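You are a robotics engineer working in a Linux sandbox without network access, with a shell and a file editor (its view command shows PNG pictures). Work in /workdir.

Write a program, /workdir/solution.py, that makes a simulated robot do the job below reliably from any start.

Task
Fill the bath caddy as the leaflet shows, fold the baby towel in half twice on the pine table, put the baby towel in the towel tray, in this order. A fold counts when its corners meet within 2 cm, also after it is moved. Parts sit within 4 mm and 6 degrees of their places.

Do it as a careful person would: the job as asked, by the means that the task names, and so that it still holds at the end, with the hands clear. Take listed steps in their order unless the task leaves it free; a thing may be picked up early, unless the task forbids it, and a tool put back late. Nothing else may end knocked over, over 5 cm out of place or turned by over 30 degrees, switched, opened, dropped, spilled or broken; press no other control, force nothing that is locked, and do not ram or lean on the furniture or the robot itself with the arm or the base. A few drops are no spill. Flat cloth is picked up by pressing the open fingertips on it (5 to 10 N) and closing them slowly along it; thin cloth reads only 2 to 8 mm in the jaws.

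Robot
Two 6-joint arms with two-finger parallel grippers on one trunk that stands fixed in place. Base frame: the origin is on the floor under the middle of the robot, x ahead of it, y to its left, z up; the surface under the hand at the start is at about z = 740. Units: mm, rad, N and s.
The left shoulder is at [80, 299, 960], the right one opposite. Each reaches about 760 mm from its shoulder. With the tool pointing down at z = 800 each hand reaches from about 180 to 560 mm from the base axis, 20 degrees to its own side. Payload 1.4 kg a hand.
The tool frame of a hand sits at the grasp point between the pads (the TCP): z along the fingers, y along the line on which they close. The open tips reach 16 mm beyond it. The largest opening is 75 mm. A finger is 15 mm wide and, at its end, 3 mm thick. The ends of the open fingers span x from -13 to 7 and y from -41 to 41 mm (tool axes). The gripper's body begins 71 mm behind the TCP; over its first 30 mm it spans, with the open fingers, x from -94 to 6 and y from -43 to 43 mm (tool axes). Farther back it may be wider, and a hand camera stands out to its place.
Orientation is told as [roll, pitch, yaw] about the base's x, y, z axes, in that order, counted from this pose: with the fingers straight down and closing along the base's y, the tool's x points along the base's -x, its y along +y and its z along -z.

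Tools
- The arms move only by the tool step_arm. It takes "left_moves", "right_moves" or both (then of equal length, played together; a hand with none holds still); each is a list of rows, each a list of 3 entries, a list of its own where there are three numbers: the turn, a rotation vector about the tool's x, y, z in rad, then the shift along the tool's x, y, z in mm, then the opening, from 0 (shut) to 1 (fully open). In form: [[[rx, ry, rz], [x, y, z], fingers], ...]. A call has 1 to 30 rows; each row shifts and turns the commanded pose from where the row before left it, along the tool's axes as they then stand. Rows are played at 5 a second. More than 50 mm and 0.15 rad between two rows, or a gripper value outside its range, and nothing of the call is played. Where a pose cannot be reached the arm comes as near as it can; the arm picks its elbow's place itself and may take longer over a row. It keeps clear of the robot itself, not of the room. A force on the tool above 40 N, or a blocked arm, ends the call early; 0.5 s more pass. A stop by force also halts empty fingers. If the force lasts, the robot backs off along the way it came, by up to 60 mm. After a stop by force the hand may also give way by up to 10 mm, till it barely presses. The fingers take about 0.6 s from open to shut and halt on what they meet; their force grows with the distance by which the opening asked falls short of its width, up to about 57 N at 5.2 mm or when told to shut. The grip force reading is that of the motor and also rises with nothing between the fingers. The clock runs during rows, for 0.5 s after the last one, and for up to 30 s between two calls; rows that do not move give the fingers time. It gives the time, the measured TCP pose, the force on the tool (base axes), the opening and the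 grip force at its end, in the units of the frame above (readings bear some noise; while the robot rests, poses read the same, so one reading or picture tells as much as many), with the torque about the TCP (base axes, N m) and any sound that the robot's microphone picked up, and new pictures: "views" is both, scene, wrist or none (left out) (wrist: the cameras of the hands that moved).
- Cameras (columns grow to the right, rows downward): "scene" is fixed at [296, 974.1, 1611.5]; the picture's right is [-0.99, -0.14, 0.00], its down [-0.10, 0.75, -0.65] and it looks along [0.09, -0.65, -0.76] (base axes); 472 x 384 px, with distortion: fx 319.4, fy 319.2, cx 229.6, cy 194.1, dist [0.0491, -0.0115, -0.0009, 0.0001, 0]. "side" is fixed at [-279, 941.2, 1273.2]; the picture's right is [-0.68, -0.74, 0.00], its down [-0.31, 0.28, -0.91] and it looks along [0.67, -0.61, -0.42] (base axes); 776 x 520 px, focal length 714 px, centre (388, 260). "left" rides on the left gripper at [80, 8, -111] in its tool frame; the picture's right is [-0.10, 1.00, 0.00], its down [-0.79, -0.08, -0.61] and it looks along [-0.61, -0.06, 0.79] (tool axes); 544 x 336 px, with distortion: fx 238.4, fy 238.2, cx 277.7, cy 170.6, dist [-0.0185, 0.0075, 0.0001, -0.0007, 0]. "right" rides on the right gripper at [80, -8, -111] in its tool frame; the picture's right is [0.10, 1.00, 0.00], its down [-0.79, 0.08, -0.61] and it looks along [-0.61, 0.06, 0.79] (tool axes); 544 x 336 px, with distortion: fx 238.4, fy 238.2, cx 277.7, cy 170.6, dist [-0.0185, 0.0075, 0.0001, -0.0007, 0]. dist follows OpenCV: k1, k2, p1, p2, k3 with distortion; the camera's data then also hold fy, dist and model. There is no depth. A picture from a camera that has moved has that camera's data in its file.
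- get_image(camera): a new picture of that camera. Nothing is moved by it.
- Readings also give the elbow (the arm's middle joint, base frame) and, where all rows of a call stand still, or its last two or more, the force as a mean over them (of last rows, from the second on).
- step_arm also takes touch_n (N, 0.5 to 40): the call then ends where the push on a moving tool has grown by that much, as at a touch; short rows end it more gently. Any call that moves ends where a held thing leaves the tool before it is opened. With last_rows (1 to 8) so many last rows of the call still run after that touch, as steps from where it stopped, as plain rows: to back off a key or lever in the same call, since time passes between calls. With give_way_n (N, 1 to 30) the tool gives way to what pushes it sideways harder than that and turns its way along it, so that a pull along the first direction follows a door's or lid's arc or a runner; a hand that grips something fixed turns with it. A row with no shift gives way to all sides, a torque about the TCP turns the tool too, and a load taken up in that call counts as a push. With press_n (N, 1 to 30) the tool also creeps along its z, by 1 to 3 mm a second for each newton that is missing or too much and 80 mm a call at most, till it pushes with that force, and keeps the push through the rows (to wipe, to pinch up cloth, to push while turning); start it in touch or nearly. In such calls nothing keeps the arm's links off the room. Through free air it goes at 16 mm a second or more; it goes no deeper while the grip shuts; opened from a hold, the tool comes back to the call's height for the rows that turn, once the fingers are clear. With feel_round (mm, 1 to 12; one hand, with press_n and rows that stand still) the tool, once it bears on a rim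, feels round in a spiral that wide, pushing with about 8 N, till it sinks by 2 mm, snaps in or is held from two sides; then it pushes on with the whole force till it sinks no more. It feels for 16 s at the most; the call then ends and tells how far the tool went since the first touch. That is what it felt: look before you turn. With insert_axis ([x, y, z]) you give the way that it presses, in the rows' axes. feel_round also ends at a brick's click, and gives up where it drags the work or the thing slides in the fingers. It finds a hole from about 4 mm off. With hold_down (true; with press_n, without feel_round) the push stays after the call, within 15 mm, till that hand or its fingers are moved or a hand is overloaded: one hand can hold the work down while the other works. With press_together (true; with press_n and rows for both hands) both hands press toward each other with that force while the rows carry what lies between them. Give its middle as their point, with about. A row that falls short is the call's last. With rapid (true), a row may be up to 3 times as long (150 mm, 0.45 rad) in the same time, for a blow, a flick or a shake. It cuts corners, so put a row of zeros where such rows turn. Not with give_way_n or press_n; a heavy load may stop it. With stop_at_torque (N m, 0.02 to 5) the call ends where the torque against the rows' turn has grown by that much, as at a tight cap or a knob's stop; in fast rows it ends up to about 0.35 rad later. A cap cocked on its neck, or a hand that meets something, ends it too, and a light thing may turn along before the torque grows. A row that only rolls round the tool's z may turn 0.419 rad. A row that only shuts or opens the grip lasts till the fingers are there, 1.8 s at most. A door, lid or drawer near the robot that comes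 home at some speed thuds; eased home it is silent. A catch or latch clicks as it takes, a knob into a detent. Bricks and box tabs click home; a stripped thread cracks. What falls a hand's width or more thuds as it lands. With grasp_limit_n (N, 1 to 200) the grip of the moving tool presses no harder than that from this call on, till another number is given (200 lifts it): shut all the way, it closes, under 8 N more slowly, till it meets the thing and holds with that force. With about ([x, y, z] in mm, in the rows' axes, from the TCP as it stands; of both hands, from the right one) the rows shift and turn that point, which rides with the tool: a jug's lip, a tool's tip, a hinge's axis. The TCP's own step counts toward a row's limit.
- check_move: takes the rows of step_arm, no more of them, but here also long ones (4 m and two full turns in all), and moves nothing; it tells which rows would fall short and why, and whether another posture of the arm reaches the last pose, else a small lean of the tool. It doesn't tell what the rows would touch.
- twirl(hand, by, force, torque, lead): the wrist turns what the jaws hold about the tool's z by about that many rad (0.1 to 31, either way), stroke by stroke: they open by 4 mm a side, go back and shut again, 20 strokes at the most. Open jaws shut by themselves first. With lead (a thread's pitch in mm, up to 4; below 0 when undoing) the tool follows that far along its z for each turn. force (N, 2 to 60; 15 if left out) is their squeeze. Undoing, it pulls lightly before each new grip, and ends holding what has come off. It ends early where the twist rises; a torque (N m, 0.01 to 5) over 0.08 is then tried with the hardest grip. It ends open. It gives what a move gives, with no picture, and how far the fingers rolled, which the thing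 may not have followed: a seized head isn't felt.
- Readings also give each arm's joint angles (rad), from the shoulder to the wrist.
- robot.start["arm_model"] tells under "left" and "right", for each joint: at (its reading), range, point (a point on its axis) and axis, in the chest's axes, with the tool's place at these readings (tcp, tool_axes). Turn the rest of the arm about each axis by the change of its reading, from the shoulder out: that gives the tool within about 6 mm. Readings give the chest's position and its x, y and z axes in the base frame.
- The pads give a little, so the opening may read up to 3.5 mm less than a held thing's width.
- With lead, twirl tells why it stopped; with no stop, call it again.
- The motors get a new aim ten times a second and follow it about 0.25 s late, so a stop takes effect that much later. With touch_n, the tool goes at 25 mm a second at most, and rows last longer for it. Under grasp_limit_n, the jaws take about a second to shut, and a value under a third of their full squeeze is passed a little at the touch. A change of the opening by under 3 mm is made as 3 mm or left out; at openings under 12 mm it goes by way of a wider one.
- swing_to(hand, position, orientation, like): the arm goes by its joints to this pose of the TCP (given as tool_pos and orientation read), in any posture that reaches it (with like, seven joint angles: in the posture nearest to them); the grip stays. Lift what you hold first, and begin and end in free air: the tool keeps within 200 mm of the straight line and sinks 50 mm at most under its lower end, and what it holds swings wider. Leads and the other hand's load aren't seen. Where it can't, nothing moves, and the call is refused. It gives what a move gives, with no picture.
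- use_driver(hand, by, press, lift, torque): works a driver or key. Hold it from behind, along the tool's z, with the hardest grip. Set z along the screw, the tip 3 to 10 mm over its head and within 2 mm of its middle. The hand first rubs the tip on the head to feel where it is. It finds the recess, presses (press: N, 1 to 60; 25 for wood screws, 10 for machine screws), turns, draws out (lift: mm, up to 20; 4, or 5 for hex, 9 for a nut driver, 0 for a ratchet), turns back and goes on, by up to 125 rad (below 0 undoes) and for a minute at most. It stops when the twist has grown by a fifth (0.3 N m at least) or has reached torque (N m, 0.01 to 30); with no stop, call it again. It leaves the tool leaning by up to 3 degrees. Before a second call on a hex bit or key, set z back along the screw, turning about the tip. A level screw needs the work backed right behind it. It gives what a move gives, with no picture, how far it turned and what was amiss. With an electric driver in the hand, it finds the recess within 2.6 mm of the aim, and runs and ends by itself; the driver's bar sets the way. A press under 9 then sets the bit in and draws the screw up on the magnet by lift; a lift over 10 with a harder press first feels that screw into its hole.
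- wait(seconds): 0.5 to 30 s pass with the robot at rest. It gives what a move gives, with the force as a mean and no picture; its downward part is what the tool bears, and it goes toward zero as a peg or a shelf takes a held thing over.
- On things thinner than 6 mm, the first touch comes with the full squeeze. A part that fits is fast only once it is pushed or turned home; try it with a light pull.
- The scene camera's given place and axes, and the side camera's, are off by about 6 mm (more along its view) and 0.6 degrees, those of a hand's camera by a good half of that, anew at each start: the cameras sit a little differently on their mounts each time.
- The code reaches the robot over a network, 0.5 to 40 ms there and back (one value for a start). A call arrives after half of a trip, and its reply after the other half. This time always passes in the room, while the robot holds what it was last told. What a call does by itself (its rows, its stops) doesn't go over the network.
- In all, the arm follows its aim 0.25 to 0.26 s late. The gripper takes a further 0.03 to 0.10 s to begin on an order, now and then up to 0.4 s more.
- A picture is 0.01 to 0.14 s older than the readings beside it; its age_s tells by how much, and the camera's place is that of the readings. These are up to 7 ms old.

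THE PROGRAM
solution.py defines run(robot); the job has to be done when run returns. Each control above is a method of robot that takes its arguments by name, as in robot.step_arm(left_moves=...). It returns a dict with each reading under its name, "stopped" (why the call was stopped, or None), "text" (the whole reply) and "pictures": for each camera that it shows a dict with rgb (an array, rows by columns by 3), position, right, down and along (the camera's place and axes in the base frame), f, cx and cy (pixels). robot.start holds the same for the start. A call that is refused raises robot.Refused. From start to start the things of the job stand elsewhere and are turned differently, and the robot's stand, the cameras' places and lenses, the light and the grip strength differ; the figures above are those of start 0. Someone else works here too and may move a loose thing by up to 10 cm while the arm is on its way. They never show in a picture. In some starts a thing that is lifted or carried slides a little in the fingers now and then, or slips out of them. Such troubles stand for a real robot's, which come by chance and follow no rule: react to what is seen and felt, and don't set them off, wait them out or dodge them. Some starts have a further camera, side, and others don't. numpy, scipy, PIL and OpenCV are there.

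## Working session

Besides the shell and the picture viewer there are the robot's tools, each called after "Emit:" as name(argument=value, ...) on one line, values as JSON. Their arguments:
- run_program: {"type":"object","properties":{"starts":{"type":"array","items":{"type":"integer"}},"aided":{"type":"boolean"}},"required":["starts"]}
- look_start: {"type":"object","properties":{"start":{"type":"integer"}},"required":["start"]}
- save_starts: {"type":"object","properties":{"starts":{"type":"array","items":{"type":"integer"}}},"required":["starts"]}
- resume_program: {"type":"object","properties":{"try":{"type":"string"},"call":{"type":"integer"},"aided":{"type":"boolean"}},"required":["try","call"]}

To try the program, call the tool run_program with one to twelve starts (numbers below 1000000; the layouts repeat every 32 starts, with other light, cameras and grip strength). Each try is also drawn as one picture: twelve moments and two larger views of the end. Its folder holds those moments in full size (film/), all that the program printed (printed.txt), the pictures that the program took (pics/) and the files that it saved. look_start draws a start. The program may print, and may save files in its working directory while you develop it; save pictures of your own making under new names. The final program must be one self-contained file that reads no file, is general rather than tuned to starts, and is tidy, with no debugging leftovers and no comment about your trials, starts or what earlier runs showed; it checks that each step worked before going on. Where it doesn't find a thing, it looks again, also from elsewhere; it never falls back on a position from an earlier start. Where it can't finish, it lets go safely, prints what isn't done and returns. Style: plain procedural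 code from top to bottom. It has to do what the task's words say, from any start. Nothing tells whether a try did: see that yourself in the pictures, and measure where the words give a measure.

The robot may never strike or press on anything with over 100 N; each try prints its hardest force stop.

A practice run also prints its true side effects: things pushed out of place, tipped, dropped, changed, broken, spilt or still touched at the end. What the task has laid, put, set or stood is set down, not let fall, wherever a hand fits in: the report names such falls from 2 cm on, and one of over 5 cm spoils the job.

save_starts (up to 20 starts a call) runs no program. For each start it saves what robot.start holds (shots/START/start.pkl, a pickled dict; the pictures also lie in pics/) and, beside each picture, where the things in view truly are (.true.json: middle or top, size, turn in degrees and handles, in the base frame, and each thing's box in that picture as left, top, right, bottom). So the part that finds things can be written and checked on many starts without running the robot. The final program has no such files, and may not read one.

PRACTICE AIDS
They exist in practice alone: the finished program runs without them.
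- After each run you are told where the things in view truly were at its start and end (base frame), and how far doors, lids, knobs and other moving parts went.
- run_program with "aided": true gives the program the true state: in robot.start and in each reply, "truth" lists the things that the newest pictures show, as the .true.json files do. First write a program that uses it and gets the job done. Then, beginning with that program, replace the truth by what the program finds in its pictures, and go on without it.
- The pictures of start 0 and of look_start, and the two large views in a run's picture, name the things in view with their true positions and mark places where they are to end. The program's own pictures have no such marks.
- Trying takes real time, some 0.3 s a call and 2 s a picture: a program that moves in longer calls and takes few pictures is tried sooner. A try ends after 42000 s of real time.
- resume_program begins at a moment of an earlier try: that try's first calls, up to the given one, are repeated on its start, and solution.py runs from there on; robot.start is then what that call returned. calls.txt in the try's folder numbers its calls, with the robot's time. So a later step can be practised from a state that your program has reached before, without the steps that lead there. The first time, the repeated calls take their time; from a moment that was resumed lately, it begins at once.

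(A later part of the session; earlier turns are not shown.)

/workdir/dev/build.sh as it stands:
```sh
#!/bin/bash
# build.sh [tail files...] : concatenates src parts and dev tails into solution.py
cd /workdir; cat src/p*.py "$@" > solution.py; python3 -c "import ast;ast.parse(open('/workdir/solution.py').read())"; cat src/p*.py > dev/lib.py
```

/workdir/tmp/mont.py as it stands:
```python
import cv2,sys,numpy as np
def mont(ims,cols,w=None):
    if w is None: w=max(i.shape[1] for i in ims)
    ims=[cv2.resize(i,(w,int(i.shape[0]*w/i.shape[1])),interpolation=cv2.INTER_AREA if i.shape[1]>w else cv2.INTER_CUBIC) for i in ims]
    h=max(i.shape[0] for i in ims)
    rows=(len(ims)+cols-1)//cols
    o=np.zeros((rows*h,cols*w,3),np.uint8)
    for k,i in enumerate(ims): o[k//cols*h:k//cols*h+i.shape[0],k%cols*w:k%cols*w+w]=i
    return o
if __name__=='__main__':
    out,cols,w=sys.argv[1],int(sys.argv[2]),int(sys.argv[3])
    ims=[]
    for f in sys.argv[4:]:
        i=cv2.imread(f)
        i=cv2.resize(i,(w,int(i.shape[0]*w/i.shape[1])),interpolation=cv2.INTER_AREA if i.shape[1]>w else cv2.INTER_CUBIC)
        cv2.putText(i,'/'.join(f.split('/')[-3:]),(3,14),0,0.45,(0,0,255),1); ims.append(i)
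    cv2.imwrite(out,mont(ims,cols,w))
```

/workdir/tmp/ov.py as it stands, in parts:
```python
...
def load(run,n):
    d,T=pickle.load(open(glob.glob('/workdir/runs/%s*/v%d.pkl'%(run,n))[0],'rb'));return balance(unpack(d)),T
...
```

View /workdir/tmp/a.png

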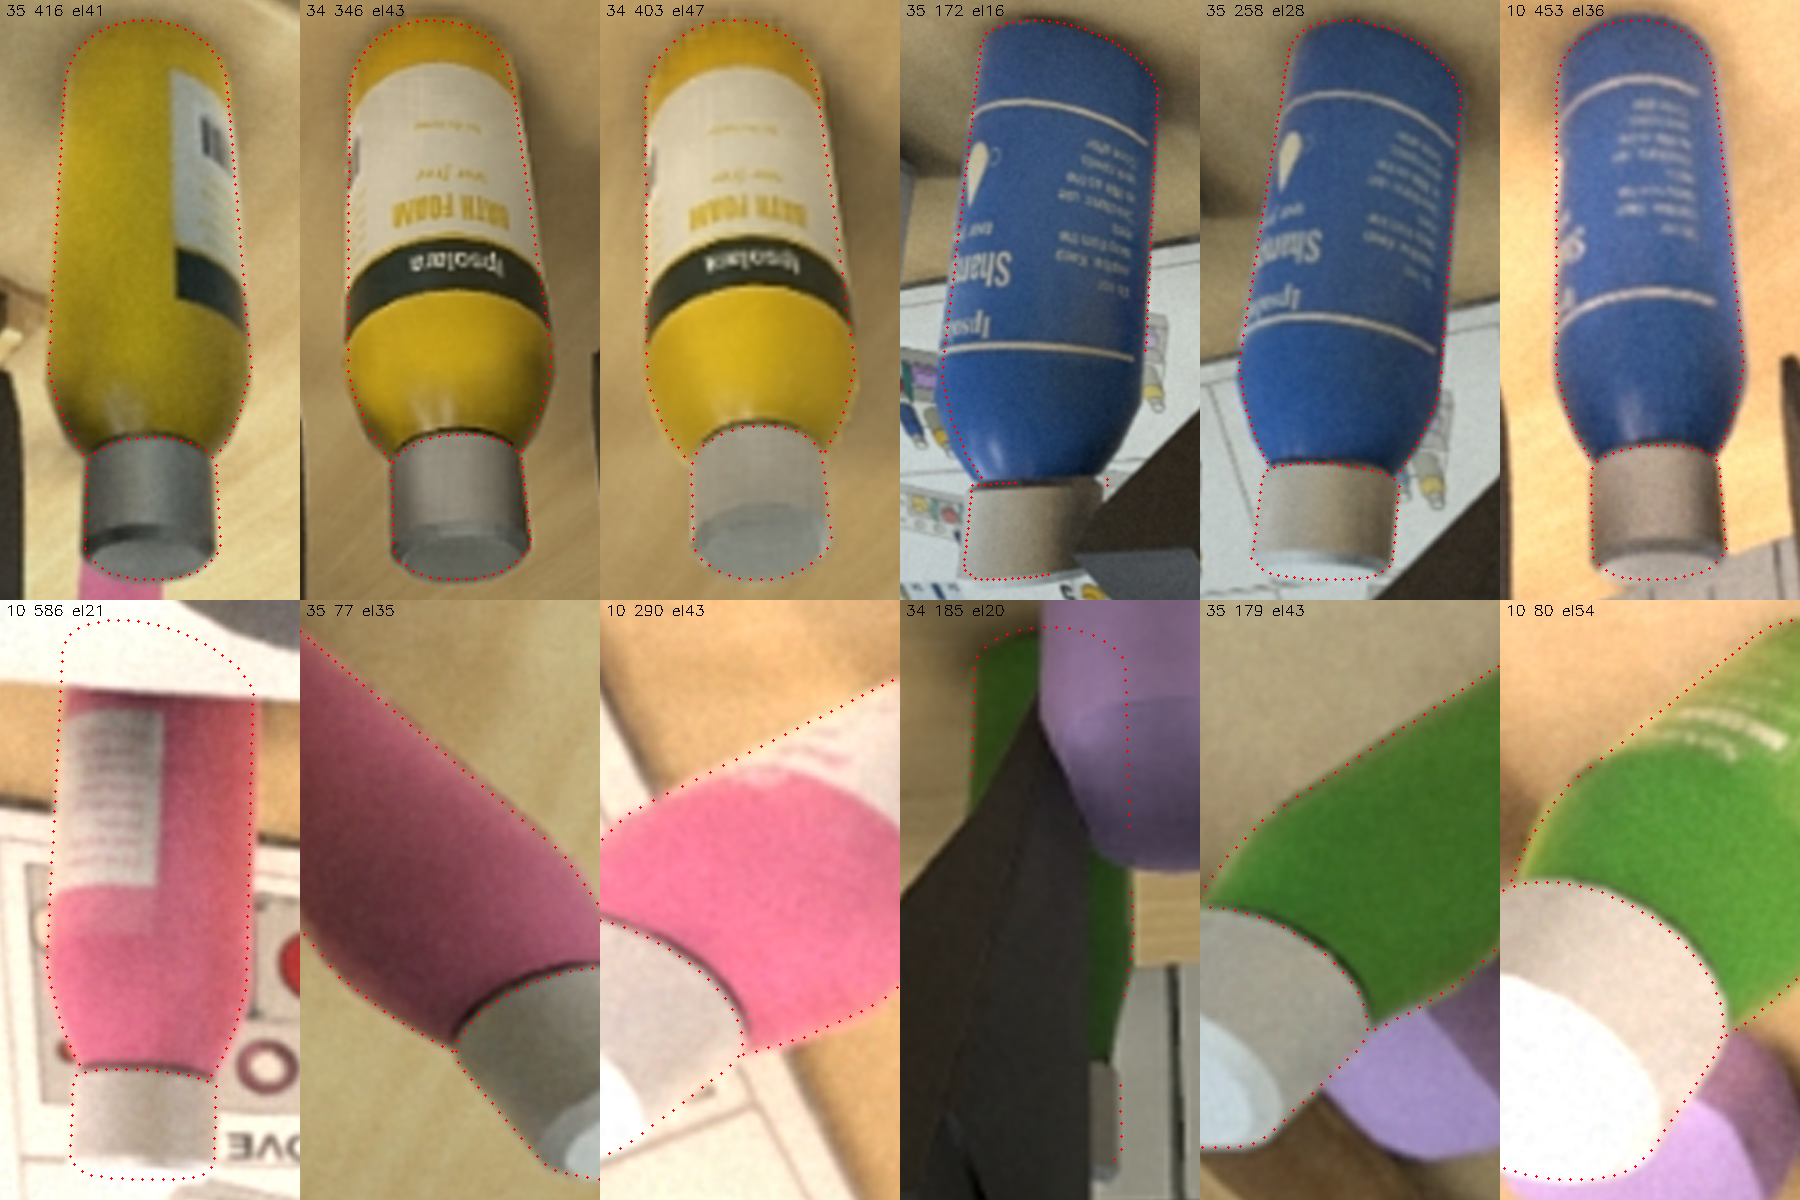

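```bash
cd /workdir/runs && awk '/== duck/,/== bath/' 049_start35/log.txt | grep -v "^  File\|^    \|^survey\|caddy" | cut -c1-150 | head -8; grep -h "refit.*False" 049*/log.txt 047*/log.txt | cut -c1-100; cd ../tmp;  python3 - <<'E'
from ov import *
ims=[]
for run,n in(('049_start35',303),('049_start34',229),('049_start34',443)):
    ns=sorted(int(f.split('/v')[-1][:-4]) for f in glob.glob('/workdir/runs/%s/v*.pkl'%run));n=min(k for k in ns if k>=n)
    v,T=load(run,n);im=v.rgb[...,::-1].copy();im[v.hidden]//=2;ims.append(im);print(n)
cv2.imwrite('a.png',mont(ims,3))
E
```

```text
== duck mark 297
PLAN 297 duck final c3 (0, 0) l0.1 [442.7 480.9 740.4]
  refit 301 duck True s0.99 n63 e-4,2,1 y1 t0/0
  refit 304 duck True s0.97 n78 e-3,2,1 y1 t0/0
  refit 304 shampoo bottle False s0.32 n51 e2,1,1 t0/0
 picked 305 False w 51.5
  refit 322 duck True s0.95 n55 e-0,1,1 y-1 t0/0
PLAN 323 duck final c3 (0, 0) l0.1 [445.7 481.1 740. ]
  refit 230 cream jar False s0.04 n117 e-69,-16,0 t0/0
  refit 304 shampoo bottle False s0.32 n51 e2,1,1 t0/0
  refit 333 body milk bottle False s0.29 n40 e-4,5,-0 t0/0
  refit 362 body milk bottle False s0.31 n39 e-4,5,-0 t0/0
  refit 388 shampoo bottle False s0.29 n51 e1,1,-1 t0/0
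  refit 161 second divider False s0.10 n75 e-1,10,6 y63 t0/96
  refit 181 second divider False s0.12 n75 e1,9,6 y63 t0/96
  refit 201 duck False s0.04 n77 e-29,-73,1 y9 t0/0
304
230
443
```

View /workdir/tmp/a.png

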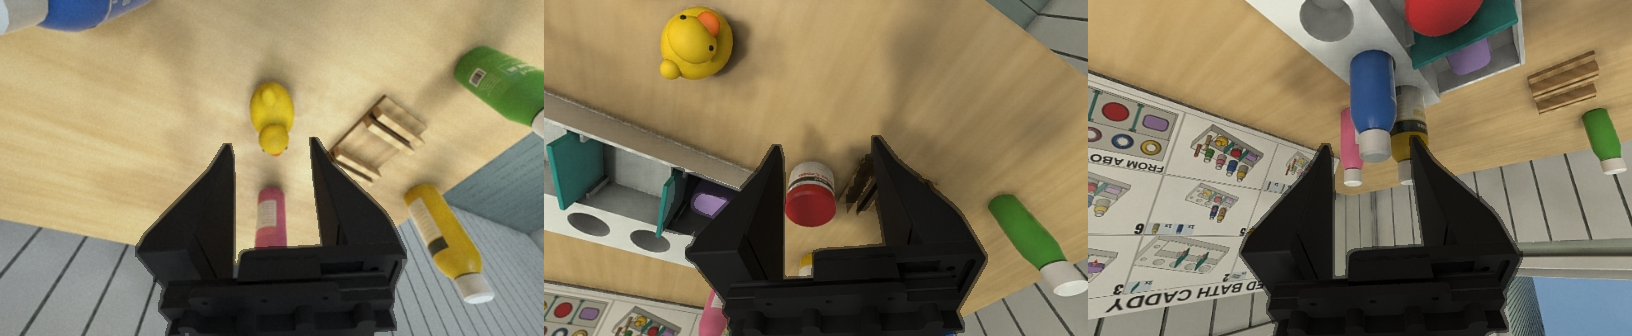

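```bash
cd /workdir && wc -l src/* dev/* && cat dev/build.sh
```

```text
     20 src/p0_head.py
    315 src/p1_arm.py
     29 src/p1b_solids.py
    270 src/p2_cam.py
    163 src/p3_see.py
    146 src/p4_things.py
    198 src/p5_plan.py
    275 src/p6_caddy.py
      0 dev/__pycache__
     27 dev/arm0.py
      3 dev/build.sh
     97 dev/cadfit.py
     20 dev/cam0.py
    226 dev/cloth.py
     37 dev/common.py
     30 dev/errfit.py
     39 dev/kin.py
   1416 dev/lib.py
     89 dev/spy.py
     26 dev/t_cal.py
     33 dev/t_err.py
     43 dev/t_err2.py
     34 dev/t_err3.py
     36 dev/tail_geo.py
     14 dev/tail_l.py
     19 dev/tail_nudge.py
      8 dev/tail_x.py
   3613 totalwc: dev/__pycache__: Is a directory
```

```bash
cd /workdir && cat src/p0_head.py src/p1_arm.py
```

```text
"""Fill the bath caddy, fold the baby towel twice and lay it in the towel tray.

Both arms are first calibrated on the caddy with their hand cameras. After that every
thing is measured in a picture just before it is gripped, in the hand, and in its place.
Units are mm and rad, in the base frame.
"""
from types import SimpleNamespace as Record

import cv2
import numpy as np
from scipy.optimize import least_squares
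from scipy.spatial.transform import Rotation

TABLE = 740.0
UP = np.array([0.0, 0.0, 1.0])


class Trouble(Exception):
    """A step did not work out; the text says why."""


# ---------------------------------------------------------------- kinematics

DOWNWARD = np.diag([-1.0, 1.0, -1.0])
WRIST_TO_TCP = np.array([44.0, 0.0, 166.3])
FOREARM = np.hypot(60.0, 245.0)
JOINT_LOW = np.array([-1.9, -1.535, 0.035, -1.535, -1.535, -2.059])
JOINT_HIGH = np.array([1.9, 2.059, 3.054, 1.535, 1.535, 2.059])


def rot_x(a):
    c, s = np.cos(a), np.sin(a)
    return np.array([[1, 0, 0], [0, c, -s], [0, s, c]])


def rot_y(a):
    c, s = np.cos(a), np.sin(a)
    return np.array([[c, 0, s], [0, 1, 0], [-s, 0, c]])


def rot_z(a):
    c, s = np.cos(a), np.sin(a)
    return np.array([[c, -s, 0], [s, c, 0], [0, 0, 1]])


def rot(vector):
    return cv2.Rodrigues(np.array(vector, float))[0]


def rot_vector(R):
    return Rotation.from_matrix(R).as_rotvec()


def unit(vector):
    return vector / np.linalg.norm(vector)


def wrap(a, period=2 * np.pi):
    return (a + period / 2) % period - period / 2


def yaw_of(R):
    return np.arctan2(R[1, 0], R[0, 0])


def compose(a, b):
    return a[0] + a[1] @ b[0], a[1] @ b[1]


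def invert(pose):
    return -pose[1].T @ pose[0], pose[1].T


def placed(points, pose):
    return points @ pose[1].T + pose[0]


def tool_axes(yaw, lean=0.0):
    """Fingers closing level, across the direction yaw, with their tips leaning toward it."""
    return rot_z(yaw) @ rot_y(-lean) @ DOWNWARD


def shoulder(arm):
    return np.array([60.0, 300.0 * arm.side, 960.0]) + arm.shift


def heading(arm, point):
    return np.arctan2(point[1] - 300.0 * arm.side, point[0] - 60.0)


def chain(arm, q):
    """The tool's pose, and a point on and the direction of each joint's axis."""
    base = rot_z(q[0])
    upper = base @ rot_y(q[1])
    fore = upper @ rot_y(q[2])
    hand = fore @ rot_y(q[3])
    R = hand @ rot_x(q[4]) @ rot_z(q[5])
    points = shoulder(arm) + np.cumsum(
        [np.zeros(3), base[:, 0] * 20, upper[:, 2] * 264, fore @ [-60, 0, 245], hand[:, 2] * 74, np.zeros(3)], 0)
    axes = np.array([UP, base[:, 1], base[:, 1], base[:, 1], hand[:, 0], R[:, 2]])
    return points[5] + R @ WRIST_TO_TCP, R, points, axes


def forward(arm, q):
    return chain(arm, q)[:2]


def inverse(arm, p, R):
    """Joint angles for a tool pose, or None beyond the arm's length."""
    w = p - R @ WRIST_TO_TCP - shoulder(arm)
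    turn = np.arctan2(w[1], w[0])
    M = rot_z(-turn) @ R
    pitch = np.arctan2(M[0, 2], M[2, 2]) % (2 * np.pi)
    N = rot_y(-pitch) @ M
    u, v = np.hypot(w[0], w[1]) - 20 - 74 * np.sin(pitch), w[2] - 74 * np.cos(pitch)
    c = (u * u + v * v - 264 ** 2 - FOREARM ** 2) / (2 * 264 * FOREARM)
    if abs(c) > 1:
        return None
    bend = np.arccos(c)
    q1 = np.arctan2(u, v) - np.arctan2(FOREARM * np.sin(bend), 264 + FOREARM * np.cos(bend))
    q2 = bend + np.arctan2(60, 245)
    return np.array([turn, q1, q2, pitch - q1 - q2, np.arctan2(-N[1, 2], N[2, 2]), np.arctan2(-N[0, 1], N[0, 0])])


def motors_for(arm, p, R):
    """Motor angles that bring the calibrated tool to a pose, or None."""
    q = inverse(arm, np.asarray(p, float), R)
    return None if q is None else q - arm.offsets


def slack(q):
    """How far a posture is from the ends of the joints and from the stretched elbow."""
    if q is None:
        return -1.0
    return min((q - JOINT_LOW).min(), (JOINT_HIGH - q).min(), (q[2] - 0.42) / 2)


def reaches(arm, p, R, margin=0.04):
    return slack(motors_for(arm, p, R)) > margin


# -------------------------------------------------------------------- motion
# A joint sticks until its command leads it by a certain angle. That lead is added
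# to the commands, and trimmed from the readings wherever the arm stops in free air.

GEAR_PLAY = np.array([0.35, 0.06, 0.025, 0.06, 0.1, 0.12])
PLAY_ENDS = np.array([0.008, 0.04, 0.03, 0.03, 0.03, 0.03])
RUN_IN = np.array([0.005, 0.008, 0.008, 0.008, 0.008, 0.008])
ROW_UNITS = np.repeat([np.radians(0.01), 0.1], 3)


def read_pose(reply, hand):
    R = Rotation.from_euler("xyz", reply[hand + "_orientation"]).as_matrix() @ DOWNWARD
    return np.array(reply[hand + "_tool_pos"], float), R


def take_readings(arm, reply):
    p, R = read_pose(reply, arm.hand)
    q = inverse(arm, p + arm.shift, R)
    arm.q = arm.q if q is None else q
    arm.width = reply[arm.hand + "_gripper_width"]


def new_arm(robot, hand):
    arm = Record(robot=robot, hand=hand, side=1 if hand == "left" else -1, grip=1.0, q=None,
                 offsets=np.zeros(6), shift=np.zeros(3), trim=np.zeros((2, 6)), remainder=np.zeros(6))
    take_readings(arm, robot.start)
    arm.command = arm.q.copy()
    p, R = read_pose(robot.start, hand)
    view = view_of(robot.start["pictures"][hand])
    arm.mount = arm.given_mount = (R.T @ (view.p - p), R.T @ view.R)
    return arm


def gear_angles(arm):
    """The motor angles less the play that the motors' pull takes up."""
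    return arm.q - GEAR_PLAY * np.clip(arm.command - arm.q, -PLAY_ENDS, PLAY_ENDS)


def tool_pose(arm):
    return forward(arm, gear_angles(arm) + arm.offsets)


def leads(arm, q):
    """The leads at which the joints begin to turn backward (row 0) and forward (row 1)."""
    reach = np.linalg.norm((chain(arm, q)[2][4] - shoulder(arm))[:2])
    band = np.array([6.5, 6 + 0.048 * reach, 16.5, 18, 16, 13]) * 1e-3
    middle = np.array([0, -4, 0, -1, 0, 0]) * 1e-3
    return np.array([middle - band, middle + band]) + arm.trim


def row_between(arm, a, b, grip):
    """The row from one joint command to another; what its rounding loses is carried over."""
    (pa, Ra), (pb, Rb) = forward(arm, a), forward(arm, b)
    wanted = np.r_[rot_vector(Ra.T @ Rb), Ra.T @ (pb - pa)] + arm.remainder
    row = np.round(wanted / ROW_UNITS) * ROW_UNITS
    arm.remainder = wanted - row
    return [row[:3].tolist(), row[3:].tolist(), float(grip)]


def regain_command(arm, reply):
    """After a stop the command is unknown: set it to the pose that the arm has."""
    arm.command, arm.remainder = arm.q.copy(), np.zeros(6)
    try:
        take_readings(arm, arm.robot.swing_to(hand=arm.hand, position=reply[arm.hand + "_tool_pos"], like=reply[arm.hand + "_joint angles"],
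                                              orientation=reply[arm.hand + "_orientation"]))
    except arm.robot.Refused:
        pass


def play(tracks, **options):
    """Send joint commands. A track is (arm, commands, openings); all are equally long."""
    arms = [track[0] for track in tracks]
    rows, sent = [], [[arm.command for arm in arms]]
    for k in range(len(tracks[0][1])):
        starts, goals = sent[-1], [np.clip(track[1][k], JOINT_LOW + 0.002, JOINT_HIGH - 0.002) for track in tracks]
        parts = 1
        for arm, a, b in zip(arms, starts, goals):
            (pa, Ra), (pb, Rb) = forward(arm, a), forward(arm, b)
            parts = max(parts, int(np.linalg.norm(pb - pa) / 44) + 1, int(np.linalg.norm(rot_vector(Ra.T @ Rb)) / 0.13) + 1)
        for n in range(parts):
            sent.append([a + (b - a) * (n + 1) / parts for a, b in zip(starts, goals)])
            rows.append([row_between(arm, a, b, track[2][k]) for arm, a, b, track in zip(arms, sent[-2], sent[-1], tracks)])
    for first in range(0, len(rows), 30):
        last = min(first + 30, len(rows))
        reply = arms[0].robot.step_arm(**{arm.hand + "_moves": [row[i] for row in rows[first:last]]
                                          for i, arm in enumerate(arms)}, **options)
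        for i, arm in enumerate(arms):
            take_readings(arm, reply)
            arm.command, arm.grip = sent[last][i], rows[last - 1][i][2]
        if reply["stopped"]:
            for arm in arms:
                regain_command(arm, reply)
            raise Trouble(str(reply["stopped"]))
    return reply


def with_leads(arm, postures):
    """Commands that make the joints follow a list of postures, and each joint's last run in one direction."""
    lead, at, run, commands = arm.command - arm.q, arm.q.copy(), np.zeros(6), []
    for q in postures:
        step = np.where(np.abs(q - at) > 0.0012, q - at, 0)
        backward, onward = leads(arm, q)
        lead = np.where(step > 0, onward, np.where(step < 0, backward, lead))
        run = np.where(run * step < 0, step, run + step)
        at = at + step
        commands.append(at + lead)
    return commands, run


def follow(*tracks, rest=1, learn=0.15, settle=0, **options):
    """Run (arm, postures) tracks together and come to rest; learn is 0 where the tool may touch something.
    Settling rows hardly move, and even out the scatter of the last step."""
    plans = [(arm, *with_leads(arm, postures)) for arm, postures in tracks]
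    ends = [0.0005 * (k % 2) for k in range(1, settle + 1)] + [0] * rest
    reply = play([(arm, commands + [commands[-1] + end * np.sign(run) for end in ends], [arm.grip] * (len(commands) + len(ends)))
                  for arm, commands, run in plans], **options)
    for (arm, postures), (_, _, run) in zip(tracks, plans):
        for j in np.flatnonzero(np.abs(run) > 0.003):
            arm.trim[int(run[j] > 0), j] += learn * np.clip(postures[-1][j] - arm.q[j], -0.02, 0.02)
        arm.trim = arm.trim.clip(-0.03, 0.03)
    return reply


def line(arm, start, end, step, about=np.zeros(3), count=None):
    """Postures on the straight way between two tool poses; about is the tool's point that goes straight."""
    (pa, Ra), (pb, Rb) = start, end
    a, b = pa + Ra @ about, np.asarray(pb, float) + Rb @ about
    turn = rot_vector(Ra.T @ Rb)
    count = count or int(max(np.linalg.norm(b - a) / step, np.linalg.norm(turn) / (step * 0.004))) + 1
    postures = []
    for k in range(1, count + 1):
        R = Ra @ rot(turn * k / count)
        postures.append(motors_for(arm, a + (b - a) * k / count - R @ about, R))
    if min(slack(q) for q in postures) < -0.03:
        raise Trouble("a pose is out of reach")
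    return postures


def run_in(arm, p, R, back, rows=4):
    """Postures that come to a pose from p + back so that every joint ends turning one known way."""
    goal, start = motors_for(arm, p, R), motors_for(arm, p + back, R)
    if goal is None or start is None:
        raise Trouble("a pose is out of reach")
    way = np.where(goal - start < -0.002, -1, 1)
    span = way * np.maximum(np.abs(goal - start), RUN_IN)
    return [goal - span * k / rows for k in (rows, *range(rows, -1, -1))]


def move(arm, p, R, back=None, within=2.0, tries=4, step=30.0, about=np.zeros(3)):
    """Go straight to a pose. With back, arrive from that offset, again and again till the tool's
    point about is within so many mm. Gives the error left."""
    p = np.asarray(p, float)
    if back is None:
        follow((arm, line(arm, tool_pose(arm), (p, R), step, about)))
    for attempt in range(0 if back is None else tries):
        way = line(arm, tool_pose(arm), (p + back, R), step, about)[:-1]
        follow((arm, way + run_in(arm, p, R, back)), learn=0.6 / (1 + 0.4 * attempt), settle=4)
        error = miss(arm, p, R, about)
        if np.linalg.norm(error - 0.6 * back * (error @ back) / (back @ back)) < within:
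            break
    return miss(arm, p, R, about)


def miss(arm, p, R, about=np.zeros(3)):
    """The way from where the tool's point about is to where a pose puts it."""
    at, axes = tool_pose(arm)
    return p - at + (R - axes) @ about


def sink(arm, p, R, about, depth):
    """From a pose that was reached from above, go on down step by step till the tool bears on
    something. Gives how far below that pose its point about has come."""
    lead, first = arm.command - motors_for(arm, p, R), miss(arm, p, R, about)[2]
    for k, q in enumerate(line(arm, (p, R), (p - depth * UP, R), 0, count=int(depth / 3))):
        play([(arm, [q + lead] * 2, [arm.grip] * 2)])
        if miss(arm, p, R, about)[2] - first < (k + 1) * depth / int(depth / 3) - 3.5:
            break
    return miss(arm, p, R, about)[2]


def joint_line(start, goal, step=0.09):
    count = int(np.abs(goal - start).max() / step) + 1
    return [start + (goal - start) * (k + 1) / count for k in range(count)]


def swing(arm, goal):
    """Go by the joints to a posture."""
    follow((arm, joint_line(arm.q, goal)), rest=3, learn=0.15)


def set_fingers(arm, opening, rows=1, **options):
    """Go to an opening in mm, evenly over so many rows."""
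    grips = np.linspace(min(arm.grip, max(arm.width, opening) / 75), opening / 75, rows + 1)[1:].clip(0, 1)
    return play([(arm, [arm.command] * (rows + 1), [*grips, grips[-1]])], **options)
```

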